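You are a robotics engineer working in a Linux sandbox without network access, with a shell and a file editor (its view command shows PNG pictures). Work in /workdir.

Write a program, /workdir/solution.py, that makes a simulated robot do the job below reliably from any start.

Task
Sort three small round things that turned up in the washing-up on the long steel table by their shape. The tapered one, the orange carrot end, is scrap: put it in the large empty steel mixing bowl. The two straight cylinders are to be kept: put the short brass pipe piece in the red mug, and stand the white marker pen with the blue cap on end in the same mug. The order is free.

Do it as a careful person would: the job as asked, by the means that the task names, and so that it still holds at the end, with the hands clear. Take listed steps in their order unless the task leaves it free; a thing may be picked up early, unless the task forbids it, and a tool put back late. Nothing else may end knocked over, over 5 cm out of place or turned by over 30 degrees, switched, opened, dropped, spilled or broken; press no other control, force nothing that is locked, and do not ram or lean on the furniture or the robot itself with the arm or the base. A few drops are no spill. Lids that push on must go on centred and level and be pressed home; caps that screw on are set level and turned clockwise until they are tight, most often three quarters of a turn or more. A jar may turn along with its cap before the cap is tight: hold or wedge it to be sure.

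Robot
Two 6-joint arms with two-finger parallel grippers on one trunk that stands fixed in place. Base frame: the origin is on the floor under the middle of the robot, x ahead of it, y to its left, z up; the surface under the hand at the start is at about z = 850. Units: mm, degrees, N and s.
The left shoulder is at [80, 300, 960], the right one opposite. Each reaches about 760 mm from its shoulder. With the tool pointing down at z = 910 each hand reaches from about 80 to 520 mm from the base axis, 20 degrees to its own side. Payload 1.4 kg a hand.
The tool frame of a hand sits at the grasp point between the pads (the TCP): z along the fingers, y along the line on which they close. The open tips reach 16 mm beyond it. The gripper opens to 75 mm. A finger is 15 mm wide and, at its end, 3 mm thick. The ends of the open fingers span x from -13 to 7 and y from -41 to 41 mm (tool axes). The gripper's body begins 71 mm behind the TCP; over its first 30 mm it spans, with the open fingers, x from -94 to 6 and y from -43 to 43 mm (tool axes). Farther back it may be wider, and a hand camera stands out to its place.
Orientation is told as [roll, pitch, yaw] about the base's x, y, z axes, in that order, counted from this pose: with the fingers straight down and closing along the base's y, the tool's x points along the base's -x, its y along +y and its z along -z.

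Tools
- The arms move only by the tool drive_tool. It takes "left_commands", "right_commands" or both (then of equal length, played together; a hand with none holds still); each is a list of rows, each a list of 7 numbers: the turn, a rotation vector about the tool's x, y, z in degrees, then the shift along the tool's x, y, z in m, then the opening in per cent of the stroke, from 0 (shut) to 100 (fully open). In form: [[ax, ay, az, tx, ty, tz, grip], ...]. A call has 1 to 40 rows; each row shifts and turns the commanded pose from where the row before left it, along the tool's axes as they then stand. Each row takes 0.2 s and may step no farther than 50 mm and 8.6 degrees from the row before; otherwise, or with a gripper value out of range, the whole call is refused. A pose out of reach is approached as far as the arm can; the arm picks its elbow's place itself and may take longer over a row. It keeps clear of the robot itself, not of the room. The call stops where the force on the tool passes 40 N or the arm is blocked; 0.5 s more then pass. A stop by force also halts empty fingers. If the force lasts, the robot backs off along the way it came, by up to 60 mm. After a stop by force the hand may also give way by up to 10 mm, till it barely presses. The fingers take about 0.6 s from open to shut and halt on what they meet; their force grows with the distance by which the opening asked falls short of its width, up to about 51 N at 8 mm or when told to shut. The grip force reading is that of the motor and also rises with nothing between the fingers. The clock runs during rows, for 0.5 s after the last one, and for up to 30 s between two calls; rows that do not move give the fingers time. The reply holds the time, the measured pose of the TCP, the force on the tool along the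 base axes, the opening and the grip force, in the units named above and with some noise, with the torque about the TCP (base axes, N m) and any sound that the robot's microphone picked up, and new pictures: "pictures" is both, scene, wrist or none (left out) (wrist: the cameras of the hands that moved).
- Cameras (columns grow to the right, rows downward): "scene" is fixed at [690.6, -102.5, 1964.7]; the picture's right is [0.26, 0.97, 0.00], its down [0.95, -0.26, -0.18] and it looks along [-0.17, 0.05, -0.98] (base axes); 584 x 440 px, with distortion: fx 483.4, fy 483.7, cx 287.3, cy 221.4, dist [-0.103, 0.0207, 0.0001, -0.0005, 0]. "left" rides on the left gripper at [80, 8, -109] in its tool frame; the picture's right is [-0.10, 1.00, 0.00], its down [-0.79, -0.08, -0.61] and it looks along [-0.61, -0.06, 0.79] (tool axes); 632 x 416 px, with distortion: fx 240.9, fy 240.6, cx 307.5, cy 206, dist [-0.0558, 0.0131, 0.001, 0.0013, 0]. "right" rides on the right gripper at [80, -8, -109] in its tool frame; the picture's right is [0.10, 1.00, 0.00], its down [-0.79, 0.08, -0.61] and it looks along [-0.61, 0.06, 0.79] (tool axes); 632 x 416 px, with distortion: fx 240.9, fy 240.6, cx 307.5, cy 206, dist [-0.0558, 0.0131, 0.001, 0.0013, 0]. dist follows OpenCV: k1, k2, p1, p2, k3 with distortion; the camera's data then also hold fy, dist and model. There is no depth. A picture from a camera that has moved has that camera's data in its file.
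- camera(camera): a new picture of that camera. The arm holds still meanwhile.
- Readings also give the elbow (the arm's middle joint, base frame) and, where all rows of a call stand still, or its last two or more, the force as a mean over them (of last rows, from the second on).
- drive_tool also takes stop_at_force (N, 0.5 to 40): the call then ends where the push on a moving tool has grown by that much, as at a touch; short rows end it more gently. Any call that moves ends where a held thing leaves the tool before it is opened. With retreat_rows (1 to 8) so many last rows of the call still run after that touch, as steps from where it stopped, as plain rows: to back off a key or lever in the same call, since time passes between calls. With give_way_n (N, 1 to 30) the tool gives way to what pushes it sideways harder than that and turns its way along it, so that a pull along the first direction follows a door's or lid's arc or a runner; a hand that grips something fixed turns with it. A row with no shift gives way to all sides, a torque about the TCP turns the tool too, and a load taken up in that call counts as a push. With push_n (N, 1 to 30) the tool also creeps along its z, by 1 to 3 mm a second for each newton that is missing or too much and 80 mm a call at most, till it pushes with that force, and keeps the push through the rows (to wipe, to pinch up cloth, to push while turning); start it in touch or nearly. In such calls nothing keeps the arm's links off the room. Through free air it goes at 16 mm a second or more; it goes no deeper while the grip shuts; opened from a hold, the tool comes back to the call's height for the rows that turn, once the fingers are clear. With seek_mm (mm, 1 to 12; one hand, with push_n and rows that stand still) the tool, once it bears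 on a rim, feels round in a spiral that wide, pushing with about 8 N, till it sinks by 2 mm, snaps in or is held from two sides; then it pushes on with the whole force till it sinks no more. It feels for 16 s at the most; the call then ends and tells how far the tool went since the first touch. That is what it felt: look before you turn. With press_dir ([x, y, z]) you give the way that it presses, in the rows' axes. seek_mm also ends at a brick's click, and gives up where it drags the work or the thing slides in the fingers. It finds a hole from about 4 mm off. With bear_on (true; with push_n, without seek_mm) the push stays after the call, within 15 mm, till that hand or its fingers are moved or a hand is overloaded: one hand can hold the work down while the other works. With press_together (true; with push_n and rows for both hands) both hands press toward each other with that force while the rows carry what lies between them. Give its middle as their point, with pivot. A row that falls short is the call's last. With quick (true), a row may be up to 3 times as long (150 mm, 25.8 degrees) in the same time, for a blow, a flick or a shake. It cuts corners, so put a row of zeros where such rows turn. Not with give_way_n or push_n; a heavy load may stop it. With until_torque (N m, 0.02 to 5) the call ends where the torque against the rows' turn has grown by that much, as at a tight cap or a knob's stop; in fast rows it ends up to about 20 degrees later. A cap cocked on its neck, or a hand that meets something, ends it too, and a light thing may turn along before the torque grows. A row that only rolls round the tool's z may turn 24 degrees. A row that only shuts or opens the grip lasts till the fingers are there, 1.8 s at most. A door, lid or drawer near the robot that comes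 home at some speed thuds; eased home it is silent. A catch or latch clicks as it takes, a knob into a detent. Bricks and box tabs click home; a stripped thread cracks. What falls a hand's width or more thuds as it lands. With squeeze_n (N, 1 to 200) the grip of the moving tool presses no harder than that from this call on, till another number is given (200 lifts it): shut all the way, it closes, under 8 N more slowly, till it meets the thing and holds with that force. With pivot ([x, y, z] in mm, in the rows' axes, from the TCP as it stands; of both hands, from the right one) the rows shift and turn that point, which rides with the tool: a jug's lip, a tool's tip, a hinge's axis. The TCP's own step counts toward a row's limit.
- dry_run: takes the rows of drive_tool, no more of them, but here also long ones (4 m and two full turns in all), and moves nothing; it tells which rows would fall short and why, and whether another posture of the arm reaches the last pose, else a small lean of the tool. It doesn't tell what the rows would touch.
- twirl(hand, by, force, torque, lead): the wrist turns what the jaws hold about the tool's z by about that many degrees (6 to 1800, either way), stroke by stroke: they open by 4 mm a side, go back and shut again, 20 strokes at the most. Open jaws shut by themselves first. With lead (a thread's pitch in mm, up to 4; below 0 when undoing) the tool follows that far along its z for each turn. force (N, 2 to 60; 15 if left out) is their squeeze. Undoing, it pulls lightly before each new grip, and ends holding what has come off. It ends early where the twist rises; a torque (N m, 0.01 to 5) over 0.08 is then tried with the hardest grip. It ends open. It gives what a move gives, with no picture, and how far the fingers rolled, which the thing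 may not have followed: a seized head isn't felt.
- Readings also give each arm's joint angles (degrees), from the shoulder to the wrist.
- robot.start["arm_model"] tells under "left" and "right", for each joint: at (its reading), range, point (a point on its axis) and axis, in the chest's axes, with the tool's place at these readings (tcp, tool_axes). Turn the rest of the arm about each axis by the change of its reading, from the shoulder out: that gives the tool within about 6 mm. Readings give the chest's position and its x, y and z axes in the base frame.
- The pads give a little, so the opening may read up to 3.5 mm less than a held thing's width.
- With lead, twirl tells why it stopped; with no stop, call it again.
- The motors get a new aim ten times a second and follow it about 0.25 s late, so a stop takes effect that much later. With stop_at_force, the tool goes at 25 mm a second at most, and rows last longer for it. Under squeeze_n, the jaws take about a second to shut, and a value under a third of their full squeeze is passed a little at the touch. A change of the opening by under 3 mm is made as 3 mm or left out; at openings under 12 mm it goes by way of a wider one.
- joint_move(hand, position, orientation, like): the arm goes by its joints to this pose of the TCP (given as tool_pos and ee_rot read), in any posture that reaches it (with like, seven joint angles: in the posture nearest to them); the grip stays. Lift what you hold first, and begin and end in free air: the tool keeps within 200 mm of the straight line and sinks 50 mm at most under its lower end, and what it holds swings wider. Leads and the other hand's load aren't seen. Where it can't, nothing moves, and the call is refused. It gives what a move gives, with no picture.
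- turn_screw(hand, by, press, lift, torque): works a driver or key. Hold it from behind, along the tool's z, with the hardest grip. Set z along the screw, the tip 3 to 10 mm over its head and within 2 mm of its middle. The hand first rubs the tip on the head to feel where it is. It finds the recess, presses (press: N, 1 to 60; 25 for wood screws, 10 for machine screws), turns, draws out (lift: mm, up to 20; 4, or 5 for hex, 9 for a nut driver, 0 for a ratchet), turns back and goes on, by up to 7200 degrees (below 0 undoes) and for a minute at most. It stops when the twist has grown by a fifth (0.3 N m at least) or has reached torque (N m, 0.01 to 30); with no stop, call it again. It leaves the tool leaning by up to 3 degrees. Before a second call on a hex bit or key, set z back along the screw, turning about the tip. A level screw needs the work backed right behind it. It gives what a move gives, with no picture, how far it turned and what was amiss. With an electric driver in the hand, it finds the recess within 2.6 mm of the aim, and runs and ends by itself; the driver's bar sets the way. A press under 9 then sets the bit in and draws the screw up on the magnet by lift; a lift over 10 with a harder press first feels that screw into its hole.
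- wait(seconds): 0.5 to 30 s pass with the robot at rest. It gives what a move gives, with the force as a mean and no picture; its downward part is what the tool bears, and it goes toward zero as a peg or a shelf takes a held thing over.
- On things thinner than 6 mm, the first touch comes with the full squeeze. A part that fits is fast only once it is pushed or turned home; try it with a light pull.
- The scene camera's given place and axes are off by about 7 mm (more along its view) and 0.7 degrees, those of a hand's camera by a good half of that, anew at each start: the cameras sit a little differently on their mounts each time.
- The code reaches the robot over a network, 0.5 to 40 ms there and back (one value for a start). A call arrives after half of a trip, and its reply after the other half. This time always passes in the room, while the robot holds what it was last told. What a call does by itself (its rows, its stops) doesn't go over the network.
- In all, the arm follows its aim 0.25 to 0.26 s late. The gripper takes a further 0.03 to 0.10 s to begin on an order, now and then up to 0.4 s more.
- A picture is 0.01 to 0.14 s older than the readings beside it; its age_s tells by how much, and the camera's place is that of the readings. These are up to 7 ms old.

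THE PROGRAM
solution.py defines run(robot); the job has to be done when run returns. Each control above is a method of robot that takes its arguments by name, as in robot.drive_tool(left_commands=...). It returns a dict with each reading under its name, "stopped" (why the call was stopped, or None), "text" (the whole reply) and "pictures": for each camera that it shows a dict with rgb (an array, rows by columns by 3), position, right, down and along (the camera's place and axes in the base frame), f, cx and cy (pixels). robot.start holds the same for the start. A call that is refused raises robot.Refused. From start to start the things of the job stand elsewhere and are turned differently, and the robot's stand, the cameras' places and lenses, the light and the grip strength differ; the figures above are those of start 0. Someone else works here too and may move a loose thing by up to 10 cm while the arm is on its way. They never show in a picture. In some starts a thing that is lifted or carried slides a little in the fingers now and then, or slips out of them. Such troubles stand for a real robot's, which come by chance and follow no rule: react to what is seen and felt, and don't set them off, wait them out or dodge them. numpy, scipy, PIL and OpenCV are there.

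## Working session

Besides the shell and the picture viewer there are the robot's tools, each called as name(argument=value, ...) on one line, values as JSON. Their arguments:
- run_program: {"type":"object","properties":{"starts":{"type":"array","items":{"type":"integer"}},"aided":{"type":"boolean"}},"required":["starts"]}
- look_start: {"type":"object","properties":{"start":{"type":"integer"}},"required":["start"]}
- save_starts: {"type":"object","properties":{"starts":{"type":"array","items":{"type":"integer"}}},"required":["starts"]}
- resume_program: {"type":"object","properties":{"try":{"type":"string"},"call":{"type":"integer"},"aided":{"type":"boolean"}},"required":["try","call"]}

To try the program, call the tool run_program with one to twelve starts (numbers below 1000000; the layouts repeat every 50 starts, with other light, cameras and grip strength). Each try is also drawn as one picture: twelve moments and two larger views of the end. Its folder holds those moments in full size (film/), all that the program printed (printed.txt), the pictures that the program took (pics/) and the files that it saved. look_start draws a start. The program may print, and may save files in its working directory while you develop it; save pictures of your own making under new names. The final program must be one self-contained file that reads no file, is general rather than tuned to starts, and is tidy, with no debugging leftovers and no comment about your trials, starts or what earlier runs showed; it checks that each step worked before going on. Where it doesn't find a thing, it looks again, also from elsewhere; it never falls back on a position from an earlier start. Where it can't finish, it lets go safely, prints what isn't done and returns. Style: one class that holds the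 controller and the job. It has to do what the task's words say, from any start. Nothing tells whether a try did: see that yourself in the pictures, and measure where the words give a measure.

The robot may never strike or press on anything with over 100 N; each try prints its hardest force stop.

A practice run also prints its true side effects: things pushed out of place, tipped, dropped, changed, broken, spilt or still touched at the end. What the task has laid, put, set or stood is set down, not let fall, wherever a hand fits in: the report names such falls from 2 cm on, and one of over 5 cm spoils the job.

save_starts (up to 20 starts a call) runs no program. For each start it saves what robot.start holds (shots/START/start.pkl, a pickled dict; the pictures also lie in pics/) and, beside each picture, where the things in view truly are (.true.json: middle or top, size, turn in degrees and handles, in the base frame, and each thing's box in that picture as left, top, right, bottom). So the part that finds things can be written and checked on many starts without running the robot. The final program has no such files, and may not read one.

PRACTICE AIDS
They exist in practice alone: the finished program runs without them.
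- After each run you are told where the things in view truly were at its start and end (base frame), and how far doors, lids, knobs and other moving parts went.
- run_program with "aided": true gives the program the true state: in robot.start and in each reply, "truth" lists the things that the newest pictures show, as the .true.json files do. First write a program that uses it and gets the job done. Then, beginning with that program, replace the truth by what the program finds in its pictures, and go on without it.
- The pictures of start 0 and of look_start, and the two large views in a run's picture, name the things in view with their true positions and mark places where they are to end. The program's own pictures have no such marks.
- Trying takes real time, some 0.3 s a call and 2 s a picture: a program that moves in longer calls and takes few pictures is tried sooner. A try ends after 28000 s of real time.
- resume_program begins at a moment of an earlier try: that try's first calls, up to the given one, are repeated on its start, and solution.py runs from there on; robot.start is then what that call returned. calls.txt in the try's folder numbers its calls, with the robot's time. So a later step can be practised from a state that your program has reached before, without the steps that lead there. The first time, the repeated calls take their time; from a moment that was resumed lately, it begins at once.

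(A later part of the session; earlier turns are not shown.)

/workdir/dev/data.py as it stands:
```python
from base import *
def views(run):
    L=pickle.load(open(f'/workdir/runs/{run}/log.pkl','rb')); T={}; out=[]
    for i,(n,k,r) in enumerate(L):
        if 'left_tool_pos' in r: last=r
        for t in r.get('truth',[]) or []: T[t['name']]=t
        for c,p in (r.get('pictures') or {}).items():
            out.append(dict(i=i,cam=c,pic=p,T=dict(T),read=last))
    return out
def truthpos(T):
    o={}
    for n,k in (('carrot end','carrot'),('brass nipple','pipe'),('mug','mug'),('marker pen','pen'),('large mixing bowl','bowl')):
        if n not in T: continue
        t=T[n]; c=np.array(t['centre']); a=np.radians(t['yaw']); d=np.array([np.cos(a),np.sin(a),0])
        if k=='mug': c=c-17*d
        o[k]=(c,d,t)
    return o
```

```bash
cd /workdir/dev; sed -n 1,340p p3.py
```

```text
    # ------------------------------------------------------------ planning

    def obstacles(self):
        """Distance functions of the room and of what stands in it."""
        def surroundings(points):
            x, y = points[..., 0] - self.front, points[..., 1]
            return np.minimum(FREE_DEPTH - 8.0 - x, np.maximum(20.0 - x, np.minimum(550.0 - y, y - self.bowl[1] + 160)))

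        def cylinder(centre, axis, half_length, radius):
            return lambda points: cylinder_gap(points, centre, axis, half_length, radius)

        gaps = {"table": lambda points: points[..., 2] - TABLE, "surroundings": surroundings,
                "bowl": partial(wall_gap, middle=self.bowl, profile=BOWL_WALL)}
        gaps.update({name: cylinder(*self.pose(name), HALF_LENGTH[name], RADIUS[name]) for name in self.pitch})
        if "mug" in self.pitch:
            middle = self.pose("mug")[0]
            gaps["mug"] = partial(wall_gap, middle=middle, profile=MUG_WALL)
            gaps["handle"] = cylinder(middle + 57.0 * heading(self.handle) + 3.0 * UP, UP, 33.0, 17.0)
            if "pen" in self.in_mug:
                gaps["pen"] = cylinder(middle + 72.0 * UP, UP, 24.0, 58.0)
        return gaps

    def clearance(self, hand, joints, model, load, skip=(), close=()):
        """The least gap round a hand and its load at each row of joint readings.

        Gaps to obstacles that the fingers have to come close to count threefold. The load may then all but touch.
        """
        points, radii = self.body(hand, joints, np.vstack([load, model]))
        position, axes = self.true_pose(OTHER[hand])
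        least = (np.linalg.norm(points - position - axes @ HAND_MIDDLE, axis=-1) - radii).min(-1) - HAND_RADIUS
        for key, distance in self.obstacles().items():
            if key not in skip:
                gaps = distance(points) - radii
                own, loaded = gaps[..., len(load):], gaps[..., :len(load)].min(-1, initial=np.inf)
                if key in close:
                    own = own * np.where(radii[len(load):] > 0, 1.0, 3.0)
                    loaded = np.inf if key == "table" else SAFE + 10 * (loaded + 1)
                elif close:
                    loaded = SAFE + 2 * loaded
                least = np.minimum(least, np.minimum(own.min(-1), loaded))
        return least

    def rate(self, joints, clearance):
        """How good poses are, from their clearance and from how near the joints come to their limits."""
        margins = joint_margins(joints)
        score = np.minimum(clearance, ROOMY) - 0.4 * np.maximum(14.0 - margins, 0.0).sum(-1)
        return np.where((margins.min(-1) > 0) & (clearance >= SAFE - min(self.setbacks, 4)), score, -np.inf)

    def noise(self, count):
        """Random costs that grow with the setbacks, so that a plan that failed isn't simply made again."""
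        return min(self.setbacks, 4) * self.random.normal(size=count)

    def choose(self, hand, positions, axes, costs, approaches, **shapes):
        """The best of these tool poses together with its straight way in, or None if none will do."""
        joints = self.joints_for(hand, positions, axes)
        costs = costs + self.noise(len(positions))
        bounds, scores = self.rate(joints, ROOMY) - costs, np.full(len(joints), -np.inf)
        order = np.argsort(-bounds)[:np.isfinite(bounds).sum()]
        for batch in np.array_split(order, len(order) // 100 + 1):
            if len(batch) and bounds[batch[0]] > scores.max():
                scores[batch] = self.rate(joints[batch], self.clearance(hand, joints[batch], **shapes)) - costs[batch]
        order = np.argsort(-scores)[:min(np.isfinite(scores).sum(), 8)]
        if not len(order):
            return None
        ways, scores = approaches(positions[order], axes[order]), scores[order, None]
        line = positions[order, None, None] + ways[:, :, None] * np.linspace(0.2, 1.0, 5)[:, None]
        joints = self.joints_for(hand, line, np.broadcast_to(axes[order, None, None], line.shape + (3,)))
        along = self.rate(joints, self.clearance(hand, joints, **shapes)) - costs[order, None, None]
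        total = (np.minimum(along.min(-1), scores) + scores) / 2 - 0.3 * np.arange(len(ways[0]))
        first, second = np.unravel_index(np.argmax(total), total.shape)
        if np.isfinite(total[first, second]):
            return {"score": total[first, second], "hand": hand, "position": positions[order[first]],
                    "axes": axes[order[first]], "way": ways[first, second], "via": 0.4 * ways[first, second]}
        return None

    def plan_set_down(self, hand, name, centre, axis, goal):
        """Where to let go of a thing held like this: in the mug, in the bowl, or at a place on the table."""
        spot = goal if isinstance(goal, tuple) else None
        axis = axis * np.sign(axis @ centre + 1e-9)
        load = load_model(name, centre, axis)
        model = hand_model(2 * LYING_HEIGHT[name] + (0.0 if name == "pipe" else 10.0))
        if spot:
            middle, floor, tilts = np.array(spot[:2]), TABLE, np.arange(-36.0, 71.0, 2.0)
        elif goal == "bowl":
            middle, floor, tilts = self.bowl, BOWL_FLOOR, np.arange(-36.0, 71.0, 6.0)
        else:
            middle, floor, tilts = self.pose("mug")[0][:2], MUG_FLOOR, np.arange(-24.0, 91.0, 4.0)
        options = []
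        for tilt in tilts:
            axes = tool_axes(0.0, tilt)
            lean = np.degrees(np.arccos(min(abs(axes[2] @ axis), 1.0)))
            lift = (floor - (load[:, :3] @ axes[2]).min()) * UP - axes @ centre * [1, 1, 0]
            if spot and abs(lean - (0.0 if spot[3] else 90.0)) < (4.0 if spot[3] else 6.0):
                options.append((tilt, lift, abs(lean - (0.0 if spot[3] else 90.0))))
            elif goal == "bowl":
                options += [(tilt, lift + offset, 0.15 * min(lean, 90 - lean) + 0.05 * np.linalg.norm(offset))
                            for offset in grid([-50, 0, 50], [0], [0])]
            elif goal == "mug" and name == "pen" and lean <= 21 and axes[2] @ centre < -25:
                options += [(tilt, lift + (offset - HALF_LENGTH[name] * axes @ axis) * [1, 1, 0], 0.15 * lean)
                            for offset in 22.0 * heading(np.arange(0.0, 360.0, 30.0))]
            elif goal == "mug" and name == "pipe" and tilt % 8 == 0:
                shape = np.vstack([load, model])
                ahead, _, fall = deepest_in_mug(np.column_stack([shape[:, :3] @ axes.T, shape[:, 3]]), axes @ centre)
                lift[2] = MUG_FLOOR - (shape[:, :3] @ axes[2]).min()
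                fall += lift[2] + (load[:, :3] @ axes[2]).min() - MUG_FLOOR
                if fall < 46:
                    options.append((tilt, lift + [ahead, 0.0, fall], 0.6 * fall + 0.3 * min(lean, 30.0)))
        if not options:
            return None
        azimuths = AZIMUTHS if not spot or spot[3] else spot[2] + grid([0, 180], [-8, 0, 8]).sum(1)
        index, azimuths = grid(np.arange(len(options)), azimuths).T
        tilts, offsets, costs = (np.array(column)[index.astype(int)] for column in zip(*options))
        positions = np.r_[middle, 0.0] + (turn(azimuths[:, None] * UP) @ offsets[..., None])[..., 0]
        axes = tool_axes(azimuths, tilts)
        foot = centre + HALF_LENGTH[name] * axis
        if goal == "mug" and "pipe" in self.in_mug:
            for point, room, weight in ((foot, 36.0, 1.0), (foot - 40.0 * axis, 24.0, 0.4)):
                apart = np.linalg.norm((positions + axes @ point)[:, :2] - middle - self.in_mug["pipe"], axis=1)
                costs = costs + weight * np.maximum(room - apart, 0.0)

        def approaches(positions, axes):
            if name == "pen" and goal == "mug":
                return (105.0 * UP + (np.r_[middle, 0.0] - positions - axes @ foot) * [1, 1, 0])[:, None]
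            length = 125.0 if goal == "bowl" else 70.0
            return length * unit(UP - np.array([0.0, 0.4, 1.0])[:, None] * axes[:, None, :, 2])

        plan = self.choose(hand, positions, axes, costs, approaches, model=model, load=load, skip=(name,),
                           close=("table", "mug") if goal == "mug" else ("table",))
        if plan and name == "pen" and goal == "mug":
            plan["via"] = 52.0 * UP
        return plan and dict(plan, anchor=None if spot else goal)

    def plan_grasp(self, hand, name, goal, pose=None, worth=None):
        """The best grasp of a thing with which it can also be set down at the goal."""
        middle, axis = pose or self.pose(name)
        upright = abs(axis[2]) > 0.5
        worth = worth or self.worth(hand, name, goal)
        if upright:
            shifts = [HALF_LENGTH[name] - 4.5] if name == "pipe" else [3.0, 9.0]
            styles = [(grid(AZIMUTHS, [0], [0]), 22.0, 0.0), (grid(AZIMUTHS, [0], np.arange(-24, 25, 8)), 13.0, 5.0)]
        else:
            shifts = {"pen": [44.0, -44.0] if goal == "mug" else [0.0, -25.0, -50.0], "pipe": [0.0, 13.0, -13.0],
                      "carrot": [0.0]}[name]
            styles = [(grid(bearing(axis) + np.array([0, 180]), skews, [0]), room, 0.0)
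                      for skews, room in (([-10, 0, 10], 20.0), ([-40, -30, -20, 20, 30, 40], 44.0))]

        def approaches(_, axes):
            return 65.0 * unit(np.array([0.5, 1.0, 0.0, 9.0])[:, None] * UP - axes[:, None, :, 2])

        plans = []
        for tilt, shift in grid(np.arange(-36.0, 67.0, 6.0), shifts):
            centre, held_axis = make_hold(name, upright, tilt, shift)
            for angles, room, cost in styles:
                azimuth, skew, roll = angles.T
                ahead, opening = heading(azimuth + skew), min(2 * RADIUS[name] + room, STROKE)
                axes = turn(roll[:, None] * ahead) @ tool_axes(azimuth + skew, np.full(len(angles), tilt))
                along = UP if upright else np.sign(ahead @ axis)[:, None] * axis
                positions = middle + shift * along - axes @ (centre + shift * held_axis)
                costs = (cost + 0.2 * abs(skew) + 0.25 * abs(roll) + 0.08 * abs(tilt - 20)
                         + 0.3 * shift * (name == "carrot"))
                plan = self.choose(hand, positions, axes, costs, approaches, model=hand_model(opening),
                                   load=load_model(name, centre, held_axis), skip=(name,), close=("table",))
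                if plan:
                    plans.append(dict(plan, anchor=name, goal=goal, opening=opening, hold=(centre, held_axis),
                                      score=plan["score"] + worth(upright, tilt, shift)))
        return max((plan for plan in plans if np.isfinite(plan["score"])), key=lambda plan: plan["score"], default=None)

    def plan_lift(self, hand, way_in):
        """The way up for a thing just gripped: away from the table's edge where there is room for that."""
        position, axes = self.true_pose(hand)
        ways = np.vstack([way_in, 55.0 * unit(grid([0.0, 0.4, 0.8], [-0.6, 0.0, 0.6], [1.0]))])
        line = position + ways[:, None] * np.linspace(0.2, 1.0, 5)[:, None]
        joints = self.joints_for(hand, line, np.broadcast_to(axes, line.shape + (3,)))
        along = self.rate(joints, self.clearance(hand, joints, hand_model(self.opening(hand)), self.load(hand),
                                                 close=("table",)))
        inland = np.minimum(self.held_pose()[0][0] + ways[:, 0] - self.front, INLAND)
        return position + ways[np.argmax(along.mean(1) + 0.3 * inland + 0.1 * ways[:, 2])], axes

    def worth(self, hand, name, goal):
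        """A function that tells how well the thing can be set down at the goal from a given kind of hold."""
        @cache
        def score(upright, tilt, shift):
            plan = self.plan_set_down(hand, name, *make_hold(name, upright, tilt, shift), goal)
            return plan["score"] if plan else -np.inf
        return score

    def free_spots(self, hand, name, upright):
        """Places (x, y, yaw, pitch) on the table with room for a thing, the handiest for this hand first."""
        spots = grid(self.front + np.array([40.0, 60.0, 85.0, 110.0]), np.arange(-150.0, 451.0, 25.0),
                     [0.0] if upright else np.arange(-90.0, 90.0, 22.5), [90.0 if upright else 0.0])
        shape = load_model(name, np.zeros(3), UP if upright else heading(0.0))[:, :3]
        centres = np.column_stack([spots[:, :2], np.full(len(spots), TABLE - shape[:, 2].min())])
        points = centres[:, None] + shape @ np.swapaxes(turn(spots[:, 2:3] * UP), 1, 2)
        room = np.min([gap(points).min(1) for key, gap in self.obstacles().items() if key not in (name, "table")], 0)
        inland = points[..., 0].min(1) - self.front
        costs = (np.linalg.norm(centres - arm_base(hand), axis=1) - 2.0 * np.minimum(room, 70.0)
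                 - 2.0 * np.minimum(inland, 45.0) + 10 * self.noise(len(spots)))
        outside = np.linalg.norm(spots[:, :2] - self.bowl, axis=1) > BOWL_WALL[-1, 0]
        return [tuple(spots[i]) for i in np.argsort(costs) if room[i] > 15 and inland[i] > 5 and outside[i]]

    def plan_direct(self, name):
        plans = [self.plan_grasp(hand, name, GOALS[name]) for hand in HANDS]
        return max(filter(None, plans), key=lambda plan: plan["score"], default=None)

    def plan_relay(self, name):
        """A grasp for moving a thing to a place on the table from where it can be taken to its goal."""
        goal, upright = GOALS[name], bool(self.pitch[name])
        target = np.r_[self.bowl, TABLE] if goal == "bowl" else self.pose("mug")[0]
        plans = []
        for last in sorted(HANDS, key=lambda hand: np.linalg.norm(target - arm_base(hand))):
            worth = self.worth(last, name, goal)
            for spot in self.free_spots(last, name, upright)[:40]:
                if np.linalg.norm(spot[:2] - self.pose(name)[0][:2]) < 25:
                    continue
                onward = self.plan_grasp(last, name, goal, self.pose(name, spot[:3]), worth)
                for hand in HANDS if onward else ():
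                    plan = self.plan_grasp(hand, name, spot)
                    if plan:
                        plans.append(dict(plan, score=plan["score"] + onward["score"]))
                if len(plans) >= 4:
                    break
            if plans:
                break
        return max(plans, key=lambda plan: plan["score"], default=None)

    def rate_routes(self, hand, routes):
        """The cost of each route, given by its corners' joint readings, and whether it keeps clear."""
        model, load = hand_model(self.opening(hand)), self.load(hand)
        lines = [resample(route, 0.5) for route in routes]
        lengths = np.array([len(line) for line in lines]) / 2
        steps = int(np.clip(np.median(lengths) / 2.5, 10, 60))
        samples = np.array([line[np.linspace(0, len(line) - 1, steps).astype(int)] for line in lines])
        (places, axes), ends = self.true_pose(hand, samples), routes[0, [0, -1]]
        from_ends = np.linalg.norm(places[:, :, None] - self.true_pose(hand, ends)[0], axis=-1)
        wanted = np.minimum((self.clearance(hand, ends, model, load) - 2 + 0.3 * from_ends).min(-1), TRAVEL_CLEARANCE)
        clearance = self.clearance(hand, samples, model, load)
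        lack = np.maximum(wanted - clearance, 0.0)
        costs = (12 * lack.max(1) + 30 * lack.mean(1) + lengths
                 + 0.2 * np.linalg.norm(np.diff(places, axis=1), axis=-1).sum(1))
        if len(load):
            centres = places + axes @ self.held["centre"]
            outward = np.maximum(self.front + INLAND - centres[..., 0], 0.0)
            costs += 2.0 * outward.mean(1) + outward.max(1) + 0.3 * centres[..., 2].max(1)
        return costs, (clearance >= np.minimum(wanted, SAFE)).all(1)

    def plan_route(self, hand, goal):
        """Joint readings along a way to the goal's that keeps clear and carries a load low over the table."""
        start, count = self.joints(hand), 70
        shares = self.random.uniform([0.0, 0.55], [0.45, 1.0], (count, 2))
        places, axes = self.true_pose(hand, start + shares[..., None] * (goal - start))
        size = np.linspace(0.0, 1.0, count)[:, None, None]
        places = places + size * self.random.uniform([-130, -60, -10], [70, 60, 200], (count, 2, 3))
        tilts = size * self.random.uniform(-10, 50, (count, 2, 1)) * [0, -1, 0]
        vias = self.joints_for(hand, places, axes @ turn(tilts.reshape(-1, 3)).reshape(count, 2, 3, 3))
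        for spread in (12.0, 8.0, 5.0, 0.0):
            routes = np.array([[start, *pair, goal] for pair in np.clip(vias, JOINT_LOW, JOINT_HIGH)])
            costs, clear = self.rate_routes(hand, routes)
            best = np.argmin(costs)
            vias = routes[best, 1:3] + spread * size[::2] * self.random.normal(size=(count // 2, 2, 6))
        if not clear[best]:
            raise RuntimeError(f"no clear way for the {hand} arm")
        return np.vstack([resample(routes[best, i:i + 2], 2.5)[1:] for i in range(3)])

    def load(self, hand):
        if self.held and self.held["hand"] == hand:
            return load_model(self.held["name"], self.held["centre"], self.held["axis"])
        return np.zeros((0, 4))

    # ------------------------------------------------------------ moving

    def call(self, hand, control, /, **arguments):
        """Use one of the robot's controls. After a stop or a refusal, go on from where the hand is."""
        try:
            self.reading = control(**arguments)
            trouble = self.reading["stopped"]
        except self.robot.Refused as refusal:
            trouble = f"refused: {refusal}"
        if trouble:
            self.command[hand], self.bias[hand] = self.read_pose(hand), np.zeros(6)
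            raise RuntimeError(f"a move of the {hand} arm ended early ({trouble})")

    def drive(self, hand, rows, **options):
        for first in range(0, len(rows), 40):
            self.call(hand, self.robot.drive_tool, **{hand + "_commands": rows[first:first + 40]}, **options)

    def set_opening(self, hand, opening, **options):
        self.grip[hand] = float(np.clip(100 * opening / STROKE, 0, 100))
        self.drive(hand, [[0.0] * 6 + [self.grip[hand]]] * 3, **options)

    def follow(self, hand, path):
        """Drive through these joint readings.

        Each joint is led by what its friction holds it back, and the command is offset by the bias:
        a shift and a turn, learnt from where the arm comes to rest.
        """
        start = here = self.joints(hand)
        (position, axes), bias, lead, rows = self.command[hand], self.bias[hand], np.zeros(6), []
        for joints in path:
            moving = np.abs(joints - here) > 0.08
            lead, here = np.where(moving, np.sign(joints - here) * FRICTION_LAG, lead), np.where(moving, joints, here)
            aim, aim_axes = forward(hand, joints + lead)
            step, rotation = aim + bias[:3] - position, axes.T @ turn_between(axes, turn(bias[3:]) @ aim_axes)
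            parts = int(max(np.linalg.norm(step) / 35, np.linalg.norm(rotation) / 6)) + 1
            for _ in range(parts):
                rows.append([*(rotation / parts).tolist(), *(axes.T @ step / parts / 1000).tolist(), self.grip[hand]])
                position, axes = position + step / parts, axes @ turn(rotation / parts)
        self.command[hand] = position, axes
        self.drive(hand, rows + [[0.0] * 6 + [self.grip[hand]]])
        reached = self.joints(hand)
        trail = np.clip(path[-1] + lead - reached, -FRICTION_LAG, FRICTION_LAG)
        felt, felt_axes = forward(hand, reached + np.where((reached - start) * np.sign(lead) > 0.3, lead, trail))
        bias = bias + 0.6 * np.r_[aim - felt, turn_between(felt_axes, aim_axes)]
        self.bias[hand] = np.clip(bias, -MOST_BIAS, MOST_BIAS)

    def settle(self, hand, position, axes, tolerance):
        """Correct the tool's place by the least joint motion. The tolerance widens with each try."""
        def error(joints):
            place, turned = self.true_pose(hand, joints)
            return np.r_[place - position, 2.0 * turn_between(axes, turned)]

        for tries in range(7):
            miss, slope = jacobian(error, self.joints(hand))
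            if np.linalg.norm(miss[:3]) < tolerance + 0.6 * tries:
                return
            if tries == 6 or (tries >= 2 and np.linalg.norm(miss[:3]) > 11):
                raise RuntimeError(f"the {hand} hand is held up")
            self.follow(hand, [self.joints(hand) - np.linalg.solve(slope.T @ slope + np.eye(6), slope.T @ miss)])

    def glide(self, hand, position, axes, tolerance=None):
        """Move the tool straight to a pose in short stages; with a tolerance, check that it gets there."""
        start, start_axes = self.true_pose(hand)
        rotation = turn_between(start_axes, axes)
        stages = int(max(np.linalg.norm(position - start) / 20, np.linalg.norm(rotation) / 10)) + 1
        for share in np.arange(1, stages + 1) / stages:
            aim = start + share * (position - start), turn(share * rotation) @ start_axes
            joints = np.clip(self.joints_for(hand, *aim), JOINT_LOW - [3, 3, 8, 3, 3, 3], JOINT_HIGH + 3)
            self.follow(hand, np.linspace(self.joints(hand), joints, 4)[1:])
            if tolerance:
                self.settle(hand, *aim, tolerance if share == 1 else max(tolerance, 6.5))
```

```bash
cd /workdir/dev; sed -n 340,660p p3.py; cat debug.py; cat build.sh; cat tplan.py
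```

```text
                self.settle(hand, *aim, tolerance if share == 1 else max(tolerance, 6.5))

    def travel(self, hand, joints):
        self.withdraw(hand)
        if np.abs(joints - self.joints(hand)).max() > 2:
            self.follow(hand, self.plan_route(hand, np.clip(joints, JOINT_LOW - 3, JOINT_HIGH + 3)))

    def withdraw(self, hand):
        """Back out along the way that the hand came in."""
        if hand in self.way_out:
            self.glide(hand, *self.way_out[hand])
            del self.way_out[hand]

    def park(self, hand):
        """Take the arm aside. A joint move there also sets the commanded pose to a known one."""
        joints = PARKED * [SIDE[hand], 1, 1, 1, 1, 1]
        if np.abs(joints - self.joints(hand)).max() > 3:
            self.travel(hand, joints)
            position, axes = forward(hand, joints)
            angles = Rotation.from_matrix(axes @ TOOL_DOWN).as_euler("xyz", degrees=True)
            self.call(hand, self.robot.joint_move, hand=hand, position=position.tolist(), orientation=angles.tolist())
            self.command[hand], self.bias[hand] = (position, axes), np.zeros(6)

    # ------------------------------------------------------------ the job

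    def read_scene(self, view):
        """Find everything in a scene picture.

        A pipe piece that was let go inside the mug may be hidden there; it counts as in it unless it shows elsewhere.
        """
        self.scene, shown = view, {}
        self.find_bowl()
        if self.front_pixel is None:
            self.front_pixel = self.find_front()
        self.front = back_project(self.camera("scene", view), self.front_pixel, TABLE)[0, 0]
        self.forget(self.look("scene", ["mug"], view)[1])
        if "mug" in self.pitch:
            self.find_handle()
            shown = self.look_into_mug()
        if "pen" in shown and "pipe" in self.in_mug:
            shown.setdefault("pipe", self.in_mug["pipe"])
        self.forget(shown)
        seen, gone = self.look("scene", [name for name in GOALS if name not in shown], view)
        self.forget(gone)
        if "pipe" in self.in_mug and "pipe" not in seen:
            shown.setdefault("pipe", self.in_mug["pipe"])
        self.in_mug = shown

    def survey(self):
        """Park the arms and look over the table."""
        for hand in HANDS:
            self.park(hand)
        self.read_scene(self.picture("scene"))

    def forget(self, names):
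        for name in names:
            self.pitch.pop(name, None)

    def look_from(self, hand, target, names, direction, distances, heights, tilts):
        """Look for things around a place with a hand's camera, from the handiest of these poses."""
        back, height, tilt, aside = grid(distances, heights, tilts, [-20, -10, 0, 10, 20]).T
        positions = target * [1, 1, 0] - back[:, None] * heading(direction + aside) + height[:, None] * UP
        joints = self.joints_for(hand, positions, tool_axes(direction + aside, tilt))
        clearance = self.clearance(hand, joints, hand_model(STROKE), self.load(hand)) - TRAVEL_CLEARANCE
        costs = 0.03 * (back + height) + 0.1 * (tilt + abs(aside)) + self.noise(len(joints))
        scores = self.rate(joints, clearance) - costs
        if np.isfinite(scores.max()):
            self.travel(hand, joints[np.argmax(scores)])
            self.look(hand, names)

    def look_closer(self, hand, target, names):
        direction = bearing(target - arm_base(hand))
        self.look_from(hand, target, names, direction, np.arange(110, 271, 40), [1030, 1060], [15, 25, 35])

    def watch_mug(self, hand):
        """Have an idle hand look at the mug from the side."""
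        self.set_opening(hand, STROKE)
        self.look_from(hand, self.pose("mug")[0], ["mug"], -60.0 * SIDE[hand], [270, 310, 350], [1110], [50, 56])

    def watch_hold(self):
        """Measure from the side how the held thing stands to the mug. False if the mug doesn't show."""
        eye = OTHER[self.held["hand"]]
        view = self.picture(eye)
        if "mug" not in self.look(eye, ["mug"], view)[0]:
            return False
        self.measure_hold(eye, view)
        return True

    def missing(self):
        return [name for name in SHAPES if name not in self.pitch and name not in self.in_mug]

    def look_around(self):
        """Look along the table with the hands' cameras for what the scene camera doesn't show."""
        for hand, y in (("left", 120.0), ("right", -30.0), ("left", 340.0), ("right", self.bowl[1])):
            if self.missing():
                self.set_opening(hand, STROKE)
                self.look_closer(hand, np.array([self.front + 110, y, TABLE]), self.missing())
                self.park(hand)

    def is_done(self, name):
        if GOALS[name] == "mug":
            return name in self.in_mug
        return name in self.pitch and np.linalg.norm(self.pose(name)[0][:2] - self.bowl) < BOWL_WALL[3, 0]

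    def snapshot(self):
        """The two ends of each thing. Those of a held thing are in the tool frame."""
        poses = {name: self.pose(name) for name in self.pitch}
        if self.held:
            poses[self.held["name"]] = self.held["centre"], self.held["axis"]
        return dict({name: ends_of(name, *pose) for name, pose in poses.items()}, bowl=np.array([[*self.bowl, TABLE]]))

    def check_anchor(self, hand, anchor):
        """Look again at the thing that the hand is going for, with the scene camera if need be."""
        seen, gone = self.look(hand, [anchor] if anchor in SHAPES else [])
        self.check_hold()
        if self.held and (self.held["name"], anchor) == ("pen", "mug") and self.watch_hold():
            return
        if anchor == "bowl":
            self.scene = self.picture("scene")
            self.find_bowl()
        elif anchor and anchor not in seen:
            seen, lost = self.look("scene", [anchor])
            if anchor not in seen and (anchor in gone | lost or not self.held):
                raise RuntimeError(f"the {anchor} is not where it was")

    def approach(self, plan):
        """Go in to a planned pose in stages, looking on the way. False if the plan has to be made anew."""
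        hand, anchor, axes, before = plan["hand"], plan["anchor"], plan["axes"], self.snapshot()
        self.travel(hand, self.joints_for(hand, plan["position"] + plan["way"], axes))
        position = plan["position"]
        stages = [(plan["way"], 8.0), (plan["via"], 2.5)] + ([] if self.held else [(np.zeros(3), 2.5)])
        for offset, tolerance in stages:
            self.way_out[hand] = (position + plan["way"], axes)
            self.glide(hand, position + offset, axes, tolerance)
            self.check_anchor(hand, anchor)
            moved = {name: ends - before.get(name, np.inf) for name, ends in self.snapshot().items()}
            if any(np.abs(shift).max() > 7 for shift in moved.values()):
                if np.abs(moved.get("mug", 0.0)).max() > 20:
                    self.scene = self.picture("scene")
                    self.find_handle()
                return False
            position = plan["position"] + (moved[anchor].mean(0) if anchor else 0.0)
            if self.held:
                lower = np.argmin(before[self.held["name"]] @ axes[2])
                position = position - axes @ moved[self.held["name"]][lower]
        if self.held:
            self.lower(hand, position, axes, 2.0 if (self.held["name"], anchor) == ("pipe", "mug") else 6.0)
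        else:
            self.settle(hand, position, axes, 1.5)
        return True

    def lower(self, hand, position, axes, tolerance):
        """Bring a held thing down to its place, then stop pressing, so that the hand stays put when it opens."""
        free_bias = self.bias[hand]
        self.glide(hand, position, axes, tolerance)
        self.bias[hand] = free_bias
        self.follow(hand, [self.joints(hand)])

    def check_hold(self):
        if self.held and self.opening(self.held["hand"]) < GRIP_WIDTH[self.held["name"]][0]:
            name, self.held = self.held["name"], None
            raise RuntimeError(f"the {name} is not in the fingers")

    def pick(self, plan):
        hand, name, goal = plan["hand"], plan["anchor"], plan["goal"]
        for _ in range(5):
            self.withdraw(hand)
            self.set_opening(hand, plan["opening"])
            if self.approach(plan):
                break
            plan = self.plan_grasp(hand, name, goal)
            if not plan:
                raise RuntimeError(f"the {name} can't be taken where it is now")
        else:
            raise RuntimeError(f"the {name} doesn't stay in one place")
        self.set_opening(hand, 0.0, squeeze_n=SQUEEZE[name])
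        if not GRIP_WIDTH[name][0] < self.opening(hand) < GRIP_WIDTH[name][1]:
            self.set_opening(hand, plan["opening"])
            raise RuntimeError(f"the fingers did not close on the {name}")
        centre, axis = plan["hold"]
        axis = axis * np.sign(self.pose(name)[1] @ plan["axes"] @ axis)
        self.held = {"hand": hand, "name": name, "goal": goal, "grasp": (centre, axis), "centre": centre, "axis": axis}
        self.forget([name])
        self.way_out[hand] = self.plan_lift(hand, plan["way"])
        self.withdraw(hand)
        self.look(hand)
        self.check_hold()

    def put_down(self):
        """Set the held thing down at its goal or, failing that, on the table."""
        hand, name = self.held["hand"], self.held["name"]
        if (name, self.held["goal"]) == ("pen", "mug"):
            self.watch_mug(OTHER[hand])
        for _ in range(5):
            goals = [self.held["goal"]] if self.held["goal"] else []
            for upright in [False] if name == "pen" else [True, False]:
                goals += self.free_spots(hand, name, upright)[:20]
            for goal in goals:
                plan = self.plan_set_down(hand, name, self.held["centre"], self.held["axis"], goal)
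                if plan:
                    break
            else:
                raise RuntimeError(f"no place for the {name}")
            if self.approach(plan):
                if (name, goal) == ("pen", "mug") and self.watch_hold():
                    foot = min(ends_of("pen", *self.held_pose()), key=lambda end: end[2])
                    if np.linalg.norm((foot - self.pose("mug")[0])[:2]) > RADIUS["mug"]:
                        raise RuntimeError("the pen is beside the mug")
                self.release(goal == "mug")
                return
        raise RuntimeError(f"the {name} doesn't get to its place")

    def release(self, in_mug):
        hand, name = self.held["hand"], self.held["name"]
        (centre, axis), (position, axes) = self.held_pose(), self.true_pose(hand)
        self.held = None
        self.set_opening(hand, self.opening(hand) + (7.0 if name == "pipe" and in_mug else 16.0))
        if in_mug:
            self.in_mug[name] = (centre - self.pose("mug")[0])[:2]
            if name == "pen":
                self.way_out[hand] = (position - 80.0 * axes[:, 2] + 15.0 * UP, axes)
        else:
            self.place_anew(name, np.r_[centre[:2], bearing(axis)], 90 * np.round(axis[2]))
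        self.withdraw(hand)

    def next_plan(self):
        """A grasp for one of the things that are left. The pen waits for the pipe piece, which needs the room."""
        names = [name for name in GOALS if name in self.pitch and not self.is_done(name)
                 and (GOALS[name] == "bowl" or "mug" in self.pitch)]
        if "pen" in names and not self.is_done("pipe") and self.setbacks < MOST_SETBACKS - 3:
            names.remove("pen")
        for planner in (self.plan_direct, self.plan_relay):
            for name in names:
                plan = planner(name)
                if plan:
                    return plan
        raise RuntimeError("no way found to take what is left")

    def recover(self):
        """After a setback: back out, and look again at a held thing and at the mug that it is meant for."""
        with suppress(RuntimeError):
            self.check_hold()
        for hand in HANDS:
            if not self.grip[hand] and not (self.held and self.held["hand"] == hand):
                self.set_opening(hand, 28.0)
            self.withdraw(hand)
        if self.held and self.held["goal"] == "mug":
            self.watch_mug(OTHER[self.held["hand"]])
            self.look("scene", ["mug"])
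        self.check_hold()

    def get_ready(self):
        """Raise the hands, and tie each hand's camera to its fingers and to the things on the table."""
        for hand in HANDS:
            position, axes = self.true_pose(hand)
            if position[2] < TABLE + 100:
                self.glide(hand, position + [-20.0, 0.0, 130.0], turn([0.0, -25.0, 0.0]) @ axes)
        self.survey()
        for hand, names in (("right", ["carrot", "mug"]), ("left", ["pipe", "mug"])):
            if hand not in self.mount:
                self.calibrate_mount(hand)
                known = [self.pose(name)[0] for name in names if name in self.pitch]
                self.look_closer(hand, np.mean(known or [[self.front + 110, 50.0, TABLE]], axis=0), names)
                self.park(hand)

    def give_up(self):
        """Set a held thing down, take the arms aside and tell what is left."""
        with suppress(RuntimeError):
            self.recover()
            if self.held:
                self.held["goal"] = None
                self.put_down()
        if self.held:
            hand = self.held["hand"]
            position, axes = self.way_out[hand] = self.true_pose(hand)
            height = (position + self.load(hand)[:, :3] @ axes.T)[:, 2].min() - TABLE
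            with suppress(RuntimeError):
                self.lower(hand, position - height * UP, axes, 6.0)
            with suppress(RuntimeError):
                self.release(False)
        with suppress(RuntimeError):
            self.survey()
        for name in GOALS:
            if not self.is_done(name):
                print(f"Not done: the {name} is not in the {GOALS[name]}.")

    def work(self):
        self.read_scene(make_view(self.reading["pictures"]["scene"]))
        for _ in range(MOST_ROUNDS):
            try:
                self.recover()
                if len(self.mount) < len(HANDS):
                    self.get_ready()
                if not self.held:
                    self.survey()
                    self.look_around()
                    if all(self.is_done(name) for name in GOALS):
                        return
                    self.pick(self.next_plan())
                self.put_down()
            except RuntimeError as setback:
                print("Setback:", setback)
                self.setbacks += 1
                if self.setbacks == MOST_SETBACKS:
                    break
        self.give_up()


def run(robot):
    Sorter(robot).work()


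# ==== debug wrapper
import pickle, time, traceback, builtins
_out = []
def print(*a): _out.append(' '.join(map(str, a)))
np.set_printoptions(precision=1, suppress=True, linewidth=200)
_T = {}; _log = []
def _truth():
    o = {}
    for n, k in (('carrot end', 'carrot'), ('brass nipple', 'pipe'), ('mug', 'mug'), ('marker pen', 'pen')):
        if n in _T:
            t = _T[n]; c = np.array(t['centre'], float)
            o[k] = c - 17 * heading(float(t['yaw'])) if k == 'mug' else c
    return o
class _Rb:
    def __init__(s, r): s.r = r; s.start = r.start; s.Refused = r.Refused; s.n = 0; s.note('start', {}, r.start)
    def note(s, name, k, r):
        _log.append((name, k, r))
        if r.get('pictures'): _T.clear()
        for t in r.get('truth') or []: _T[t['name']] = t
    def __getattr__(s, name):
        def f(**k):
            r = getattr(s.r, name)(**k); s.n += 1; s.note(name, k, r); return r
        return f
def _wrap(name, after):
    old = getattr(Sorter, name)
    def f(self, *a, **k):
        t = time.process_time(); n0 = self.robot.n
        if name == 'look':
            pre = pickle.dumps({key: v for key, v in self.__dict__.items() if key not in ('robot', 'scene', 'reading')})
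        r = old(self, *a, **k)
        if name == 'look': _log.append(('look', dict(pre=pre, eye=a[0], wanted=list(a[1]) if len(a) > 1 else []), {}))
        after(self, r, a, k, time.process_time() - t, self.robot.n - n0); return r
    setattr(Sorter, name, f)
def _look(S, r, a, k, dt, n):
    T = _truth(); s = f"[{S.robot.n}] t={S.reading['time']:.0f} look {a[0]} gone={sorted(r[1])}"
    for m in sorted(r[0]): s += f" {m}{'' if S.pitch[m] or m=='pen' else '(LYING)'}" + (f"{(S.pose(m)[0]-T[m])[:2]}" if m in T else f"@{S.pose(m)[0][:2]}")
    if S.held:
        m = S.held['name']; s += f" | held c={S.held['centre']} ax={100*S.held['axis']} sup={S.held.get('support',0):.2f} op={S.opening(S.held['hand'])}" + (f" err={S.held_pose()[0]-T[m]} true={T[m]}" if m in T else '')
    print(s + f" ({dt:.1f}s)")
def _desc(S, p):
    if not p: return 'None'
    z = p['axes'][:, 2]; y = p['axes'][:, 1]
    return f"{p['hand']} {p['anchor']}->{np.array(p['goal']) if 'goal' in p else ''} sc={p['score']:.1f} p={p['position']} az={bearing(y)-90:.0f} tilt={np.degrees(np.arctan2(z@heading(bearing(y)-90),-z[2])):.0f} way={p['way']} q={S.joints_for(p['hand'],p['position'],p['axes']).round()} op={p.get('opening')}"
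_wrap('look', _look)
def _mh(S, r, a, k, dt, n):
    T = _truth(); m = S.held['name']
    if a[0] == S.held['hand']: return
    c, ax = S.held_pose(); ax = ax * np.sign(ax[2])
    print(f"    SIDE c={S.held['centre']} ax={100*S.held['axis']} sup={S.held['support']:.2f} foot={c-66.5*ax-S.pose('mug')[0]+[0,0,39]}" + (f" relerr={c-S.pose('mug')[0]-T[m]+T['mug']}" if m in T and 'mug' in T else '') + f" ({dt:.1f}s)")
_wrap('measure_hold', _mh)
_wrap('next_plan', lambda S, r, a, k, dt, n: print(f"[{S.robot.n}] PLAN ({dt:.1f}s)"))
_wrap('look_into_mug', lambda S, r, a, k, dt, n: print('    mug masses', np.array(S.masses), r, 'true', (_truth()['pipe']-_truth()['mug']) if {'pipe','mug'} <= set(_truth()) else ''))
_wrap('settle', lambda S, r, a, k, dt, n: (n>1 or a[3]<2.1) and print(f"    settle tol={a[3]} n={n} bias={S.bias[a[0]][:3]} miss={S.true_pose(a[0])[0]-a[1]} rot={turn_between(a[2],S.true_pose(a[0])[1])}"))
_wrap('plan_route', lambda S, r, a, k, dt, n: print(f"    route {a[0]} n={len(r)} clear={S.clearance(a[0], r, hand_model(S.opening(a[0])), S.load(a[0]))[::max(1,len(r)//10)].round()} ({dt:.1f}s)"))
_wrap('calibrate_mount', lambda S, r, a, k, dt, n: print('mount', a[0], S.mount[a[0]]['position'] - CAMERA_IN_TOOL[a[0]]))
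_wrap('set_opening', lambda S, r, a, k, dt, n: print(f"[{S.robot.n}] opening {a[0]} {a[1]:.0f} -> {S.opening(a[0])} f={S.reading[a[0]+'_gripper_force']}"))
_old_approach = Sorter.approach
def _approach(S, plan):
    print(f"[{S.robot.n}] APPROACH", _desc(S, plan)); r = _old_approach(S, plan); print('  ->', r); return r
Sorter.approach = _approach
_run = run
def run(robot):
    try: _run(_Rb(robot))
    except Exception:
        print(traceback.format_exc()); builtins.print('EXC', traceback.format_exc()[-300:])
    builtins.print([l for l in _out if l.startswith('Setback') or l.startswith('Not')])
    open('out.txt', 'w').write('\n'.join(_out) + '\n'); pickle.dump(_log, open('log.pkl', 'wb'))
#!/bin/bash
cd /workdir/dev; (cat p1.py; cat p2.py p3.py) > main.py
if [ "$1" = final ]; then cp main.py ../solution.py; else cat main.py debug.py > ../solution.py; fi
python3 -c "import ast;ast.parse(open('../solution.py').read())"; wc -l ../solution.py
import pickle,json,os,time,sys,numpy as np
exec(open('main.py').read())
from data import truthpos
np.set_printoptions(precision=0,suppress=True,linewidth=200)
class Rb: pass
def desc(S,p):
    if not p: return 'None'
    z = p['axes'][:, 2]; y = p['axes'][:, 1]
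    return f"{p['hand'][0]} sc={p['score']:.0f} az={bearing(y)-90:.0f} t={np.degrees(np.arctan2(z@heading(bearing(y)-90),-z[2])):.0f}"+(f" R{np.degrees(np.arcsin(y[2])):.0f}" if abs(y[2])>.02 else '')
def setup(s):
    st=pickle.load(open(f'../shots/{s}/start.pkl','rb')); rb=Rb(); rb.start=st; S=Sorter(rb)
    T=truthpos({t['name']:t for c in ('scene','left') for t in json.load(open(f'../shots/{s}/pics/000_{c}.true.json'))['things']})
    S.bowl=T['bowl'][0][:2]; S.front=S.bowl[0]-108; S.handle=T['mug'][2]['yaw']
    for n in SHAPES: S.place_anew(n,np.r_[T[n][0][:2],T[n][2]['yaw']],0 if n=='pen' else 90)
    S.reading=dict(S.reading)
    def go(hand,q):
        p,a=forward(hand,q); S.reading[hand+'_tool_pos']=p; S.reading[hand+'_ee_rot']=Rotation.from_matrix(a@TOOL_DOWN).as_euler('xyz',degrees=True)
    S.travel=go; S.look=lambda *a:None; S.set_opening=lambda *a:None
    S.parkall=lambda:[go(h,PARKED*[SIDE[h],1,1,1,1,1]) for h in HANDS]; S.parkall()
    return S
def sim(S):
    line=''
    for _ in range(7):
        if all(S.is_done(n) for n in GOALS): break
        t0=time.time()
        try: p=S.next_plan()
        except RuntimeError: line+=' FAIL '+str([n for n in GOALS if not S.is_done(n)]); break
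        n=p['anchor']
        if n=='pen' and p['goal']=='mug':
            S.travel(p['hand'],S.joints_for(p['hand'],p['position']+p['way'],p['axes'])); o=OTHER[p['hand']]; S.watch_mug(o); w=S.true_pose(o); line+=f" | W{w[0]} az={bearing(w[1][:,2]):.0f} m={joint_margins(S.joints(o)).min():.0f}"
        d=S.plan_set_down(p['hand'],n,*p['hold'],p['goal']); c=d['position']+d['axes']@p['hold'][0]; ax=d['axes']@p['hold'][1]
        line+=f" | {n}{'' if isinstance(p['goal'],str) else '>'+str(np.array(p['goal'][:3]))} {desc(S,p)} / {desc(S,d)[2:]}"+(f" fall={c[2]-877:.0f}" if n=='pipe' else '')+f" {time.time()-t0:.0f}s"
        S.parkall()
        if p['goal']=='mug': S.in_mug[n]=(c-S.pose('mug')[0])[:2]; S.forget([n])
        else: S.place_anew(n,np.r_[c[:2],bearing(ax)],90*np.round(ax[2]))
    return line
if __name__=='__main__':
  for s in (list(map(int,sys.argv[1:])) or sorted(map(int,os.listdir('../shots')))):
    print(s,sim(setup(s)),flush=True)
```

```bash
cd /workdir/dev; ./build.sh; timeout 500 python3 tplan.py 12 13 14 16 18 26 2>&1 | tail -8
```

```text
1564 ../solution.py
12  | pipe l sc=8 az=-60 t=48 / sc=-8 az=-24 t=48 fall=30 1s | carrot r sc=31 az=36 t=36 / sc=16 az=24 t=24 1s | W[ 494. -171. 1110.] az=60 m=18 | pen l sc=25 az=-255 t=-12 / sc=18 az=6 t=76 1s
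13  | pipe l sc=8 az=-60 t=48 / sc=-8 az=-24 t=48 fall=30 2s | carrot r sc=34 az=30 t=24 / sc=17 az=0 t=24 1s | W[ 498. -158. 1110.] az=60 m=18 | pen l sc=18 az=-249 t=-12 / sc=18 az=6 t=76 0s
14  | pipe l sc=4 az=-60 t=54 / sc=-11 az=-18 t=56 fall=36 2s | carrot r sc=21 az=-216 t=-30 / sc=12 az=-12 t=42 1s | W[ 520. -114. 1110.] az=50 m=27 | pen l sc=18 az=-245 t=-18 / sc=17 az=-18 t=68 0s
16  | pipe l sc=1 az=-78 t=54 / sc=-15 az=-24 t=64 fall=43 2s | carrot r sc=31 az=-6 t=42 / sc=15 az=-24 t=42 1s | W[ 506. -212. 1110.] az=50 m=22 | pen l sc=20 az=-40 t=18 / sc=14 az=-24 t=88 0s
18  | pipe l sc=8 az=-78 t=48 / sc=-8 az=-24 t=48 fall=30 2s | carrot r sc=34 az=30 t=24 / sc=18 az=-6 t=24 1s | pen>[510. 350. -90.] l sc=48 az=-24 t=24 / sc=14 az=82 t=22 4s | W[ 501. -169. 1110.] az=60 m=17 | pen l sc=25 az=-98 t=-12 / sc=18 az=6 t=76 1s
26  | pipe l sc=1 az=-78 t=54 / sc=-15 az=-42 t=64 fall=43 2s | carrot r sc=29 az=30 t=48 / sc=16 az=18 t=48 1s | pen>[560. 375. -90.] l sc=38 az=1 t=48 / sc=13 az=82 t=46 6s | W[ 522. -157. 1110.] az=50 m=25 | pen l sc=21 az=-108 t=-12 / sc=18 az=-36 t=76 0s
```

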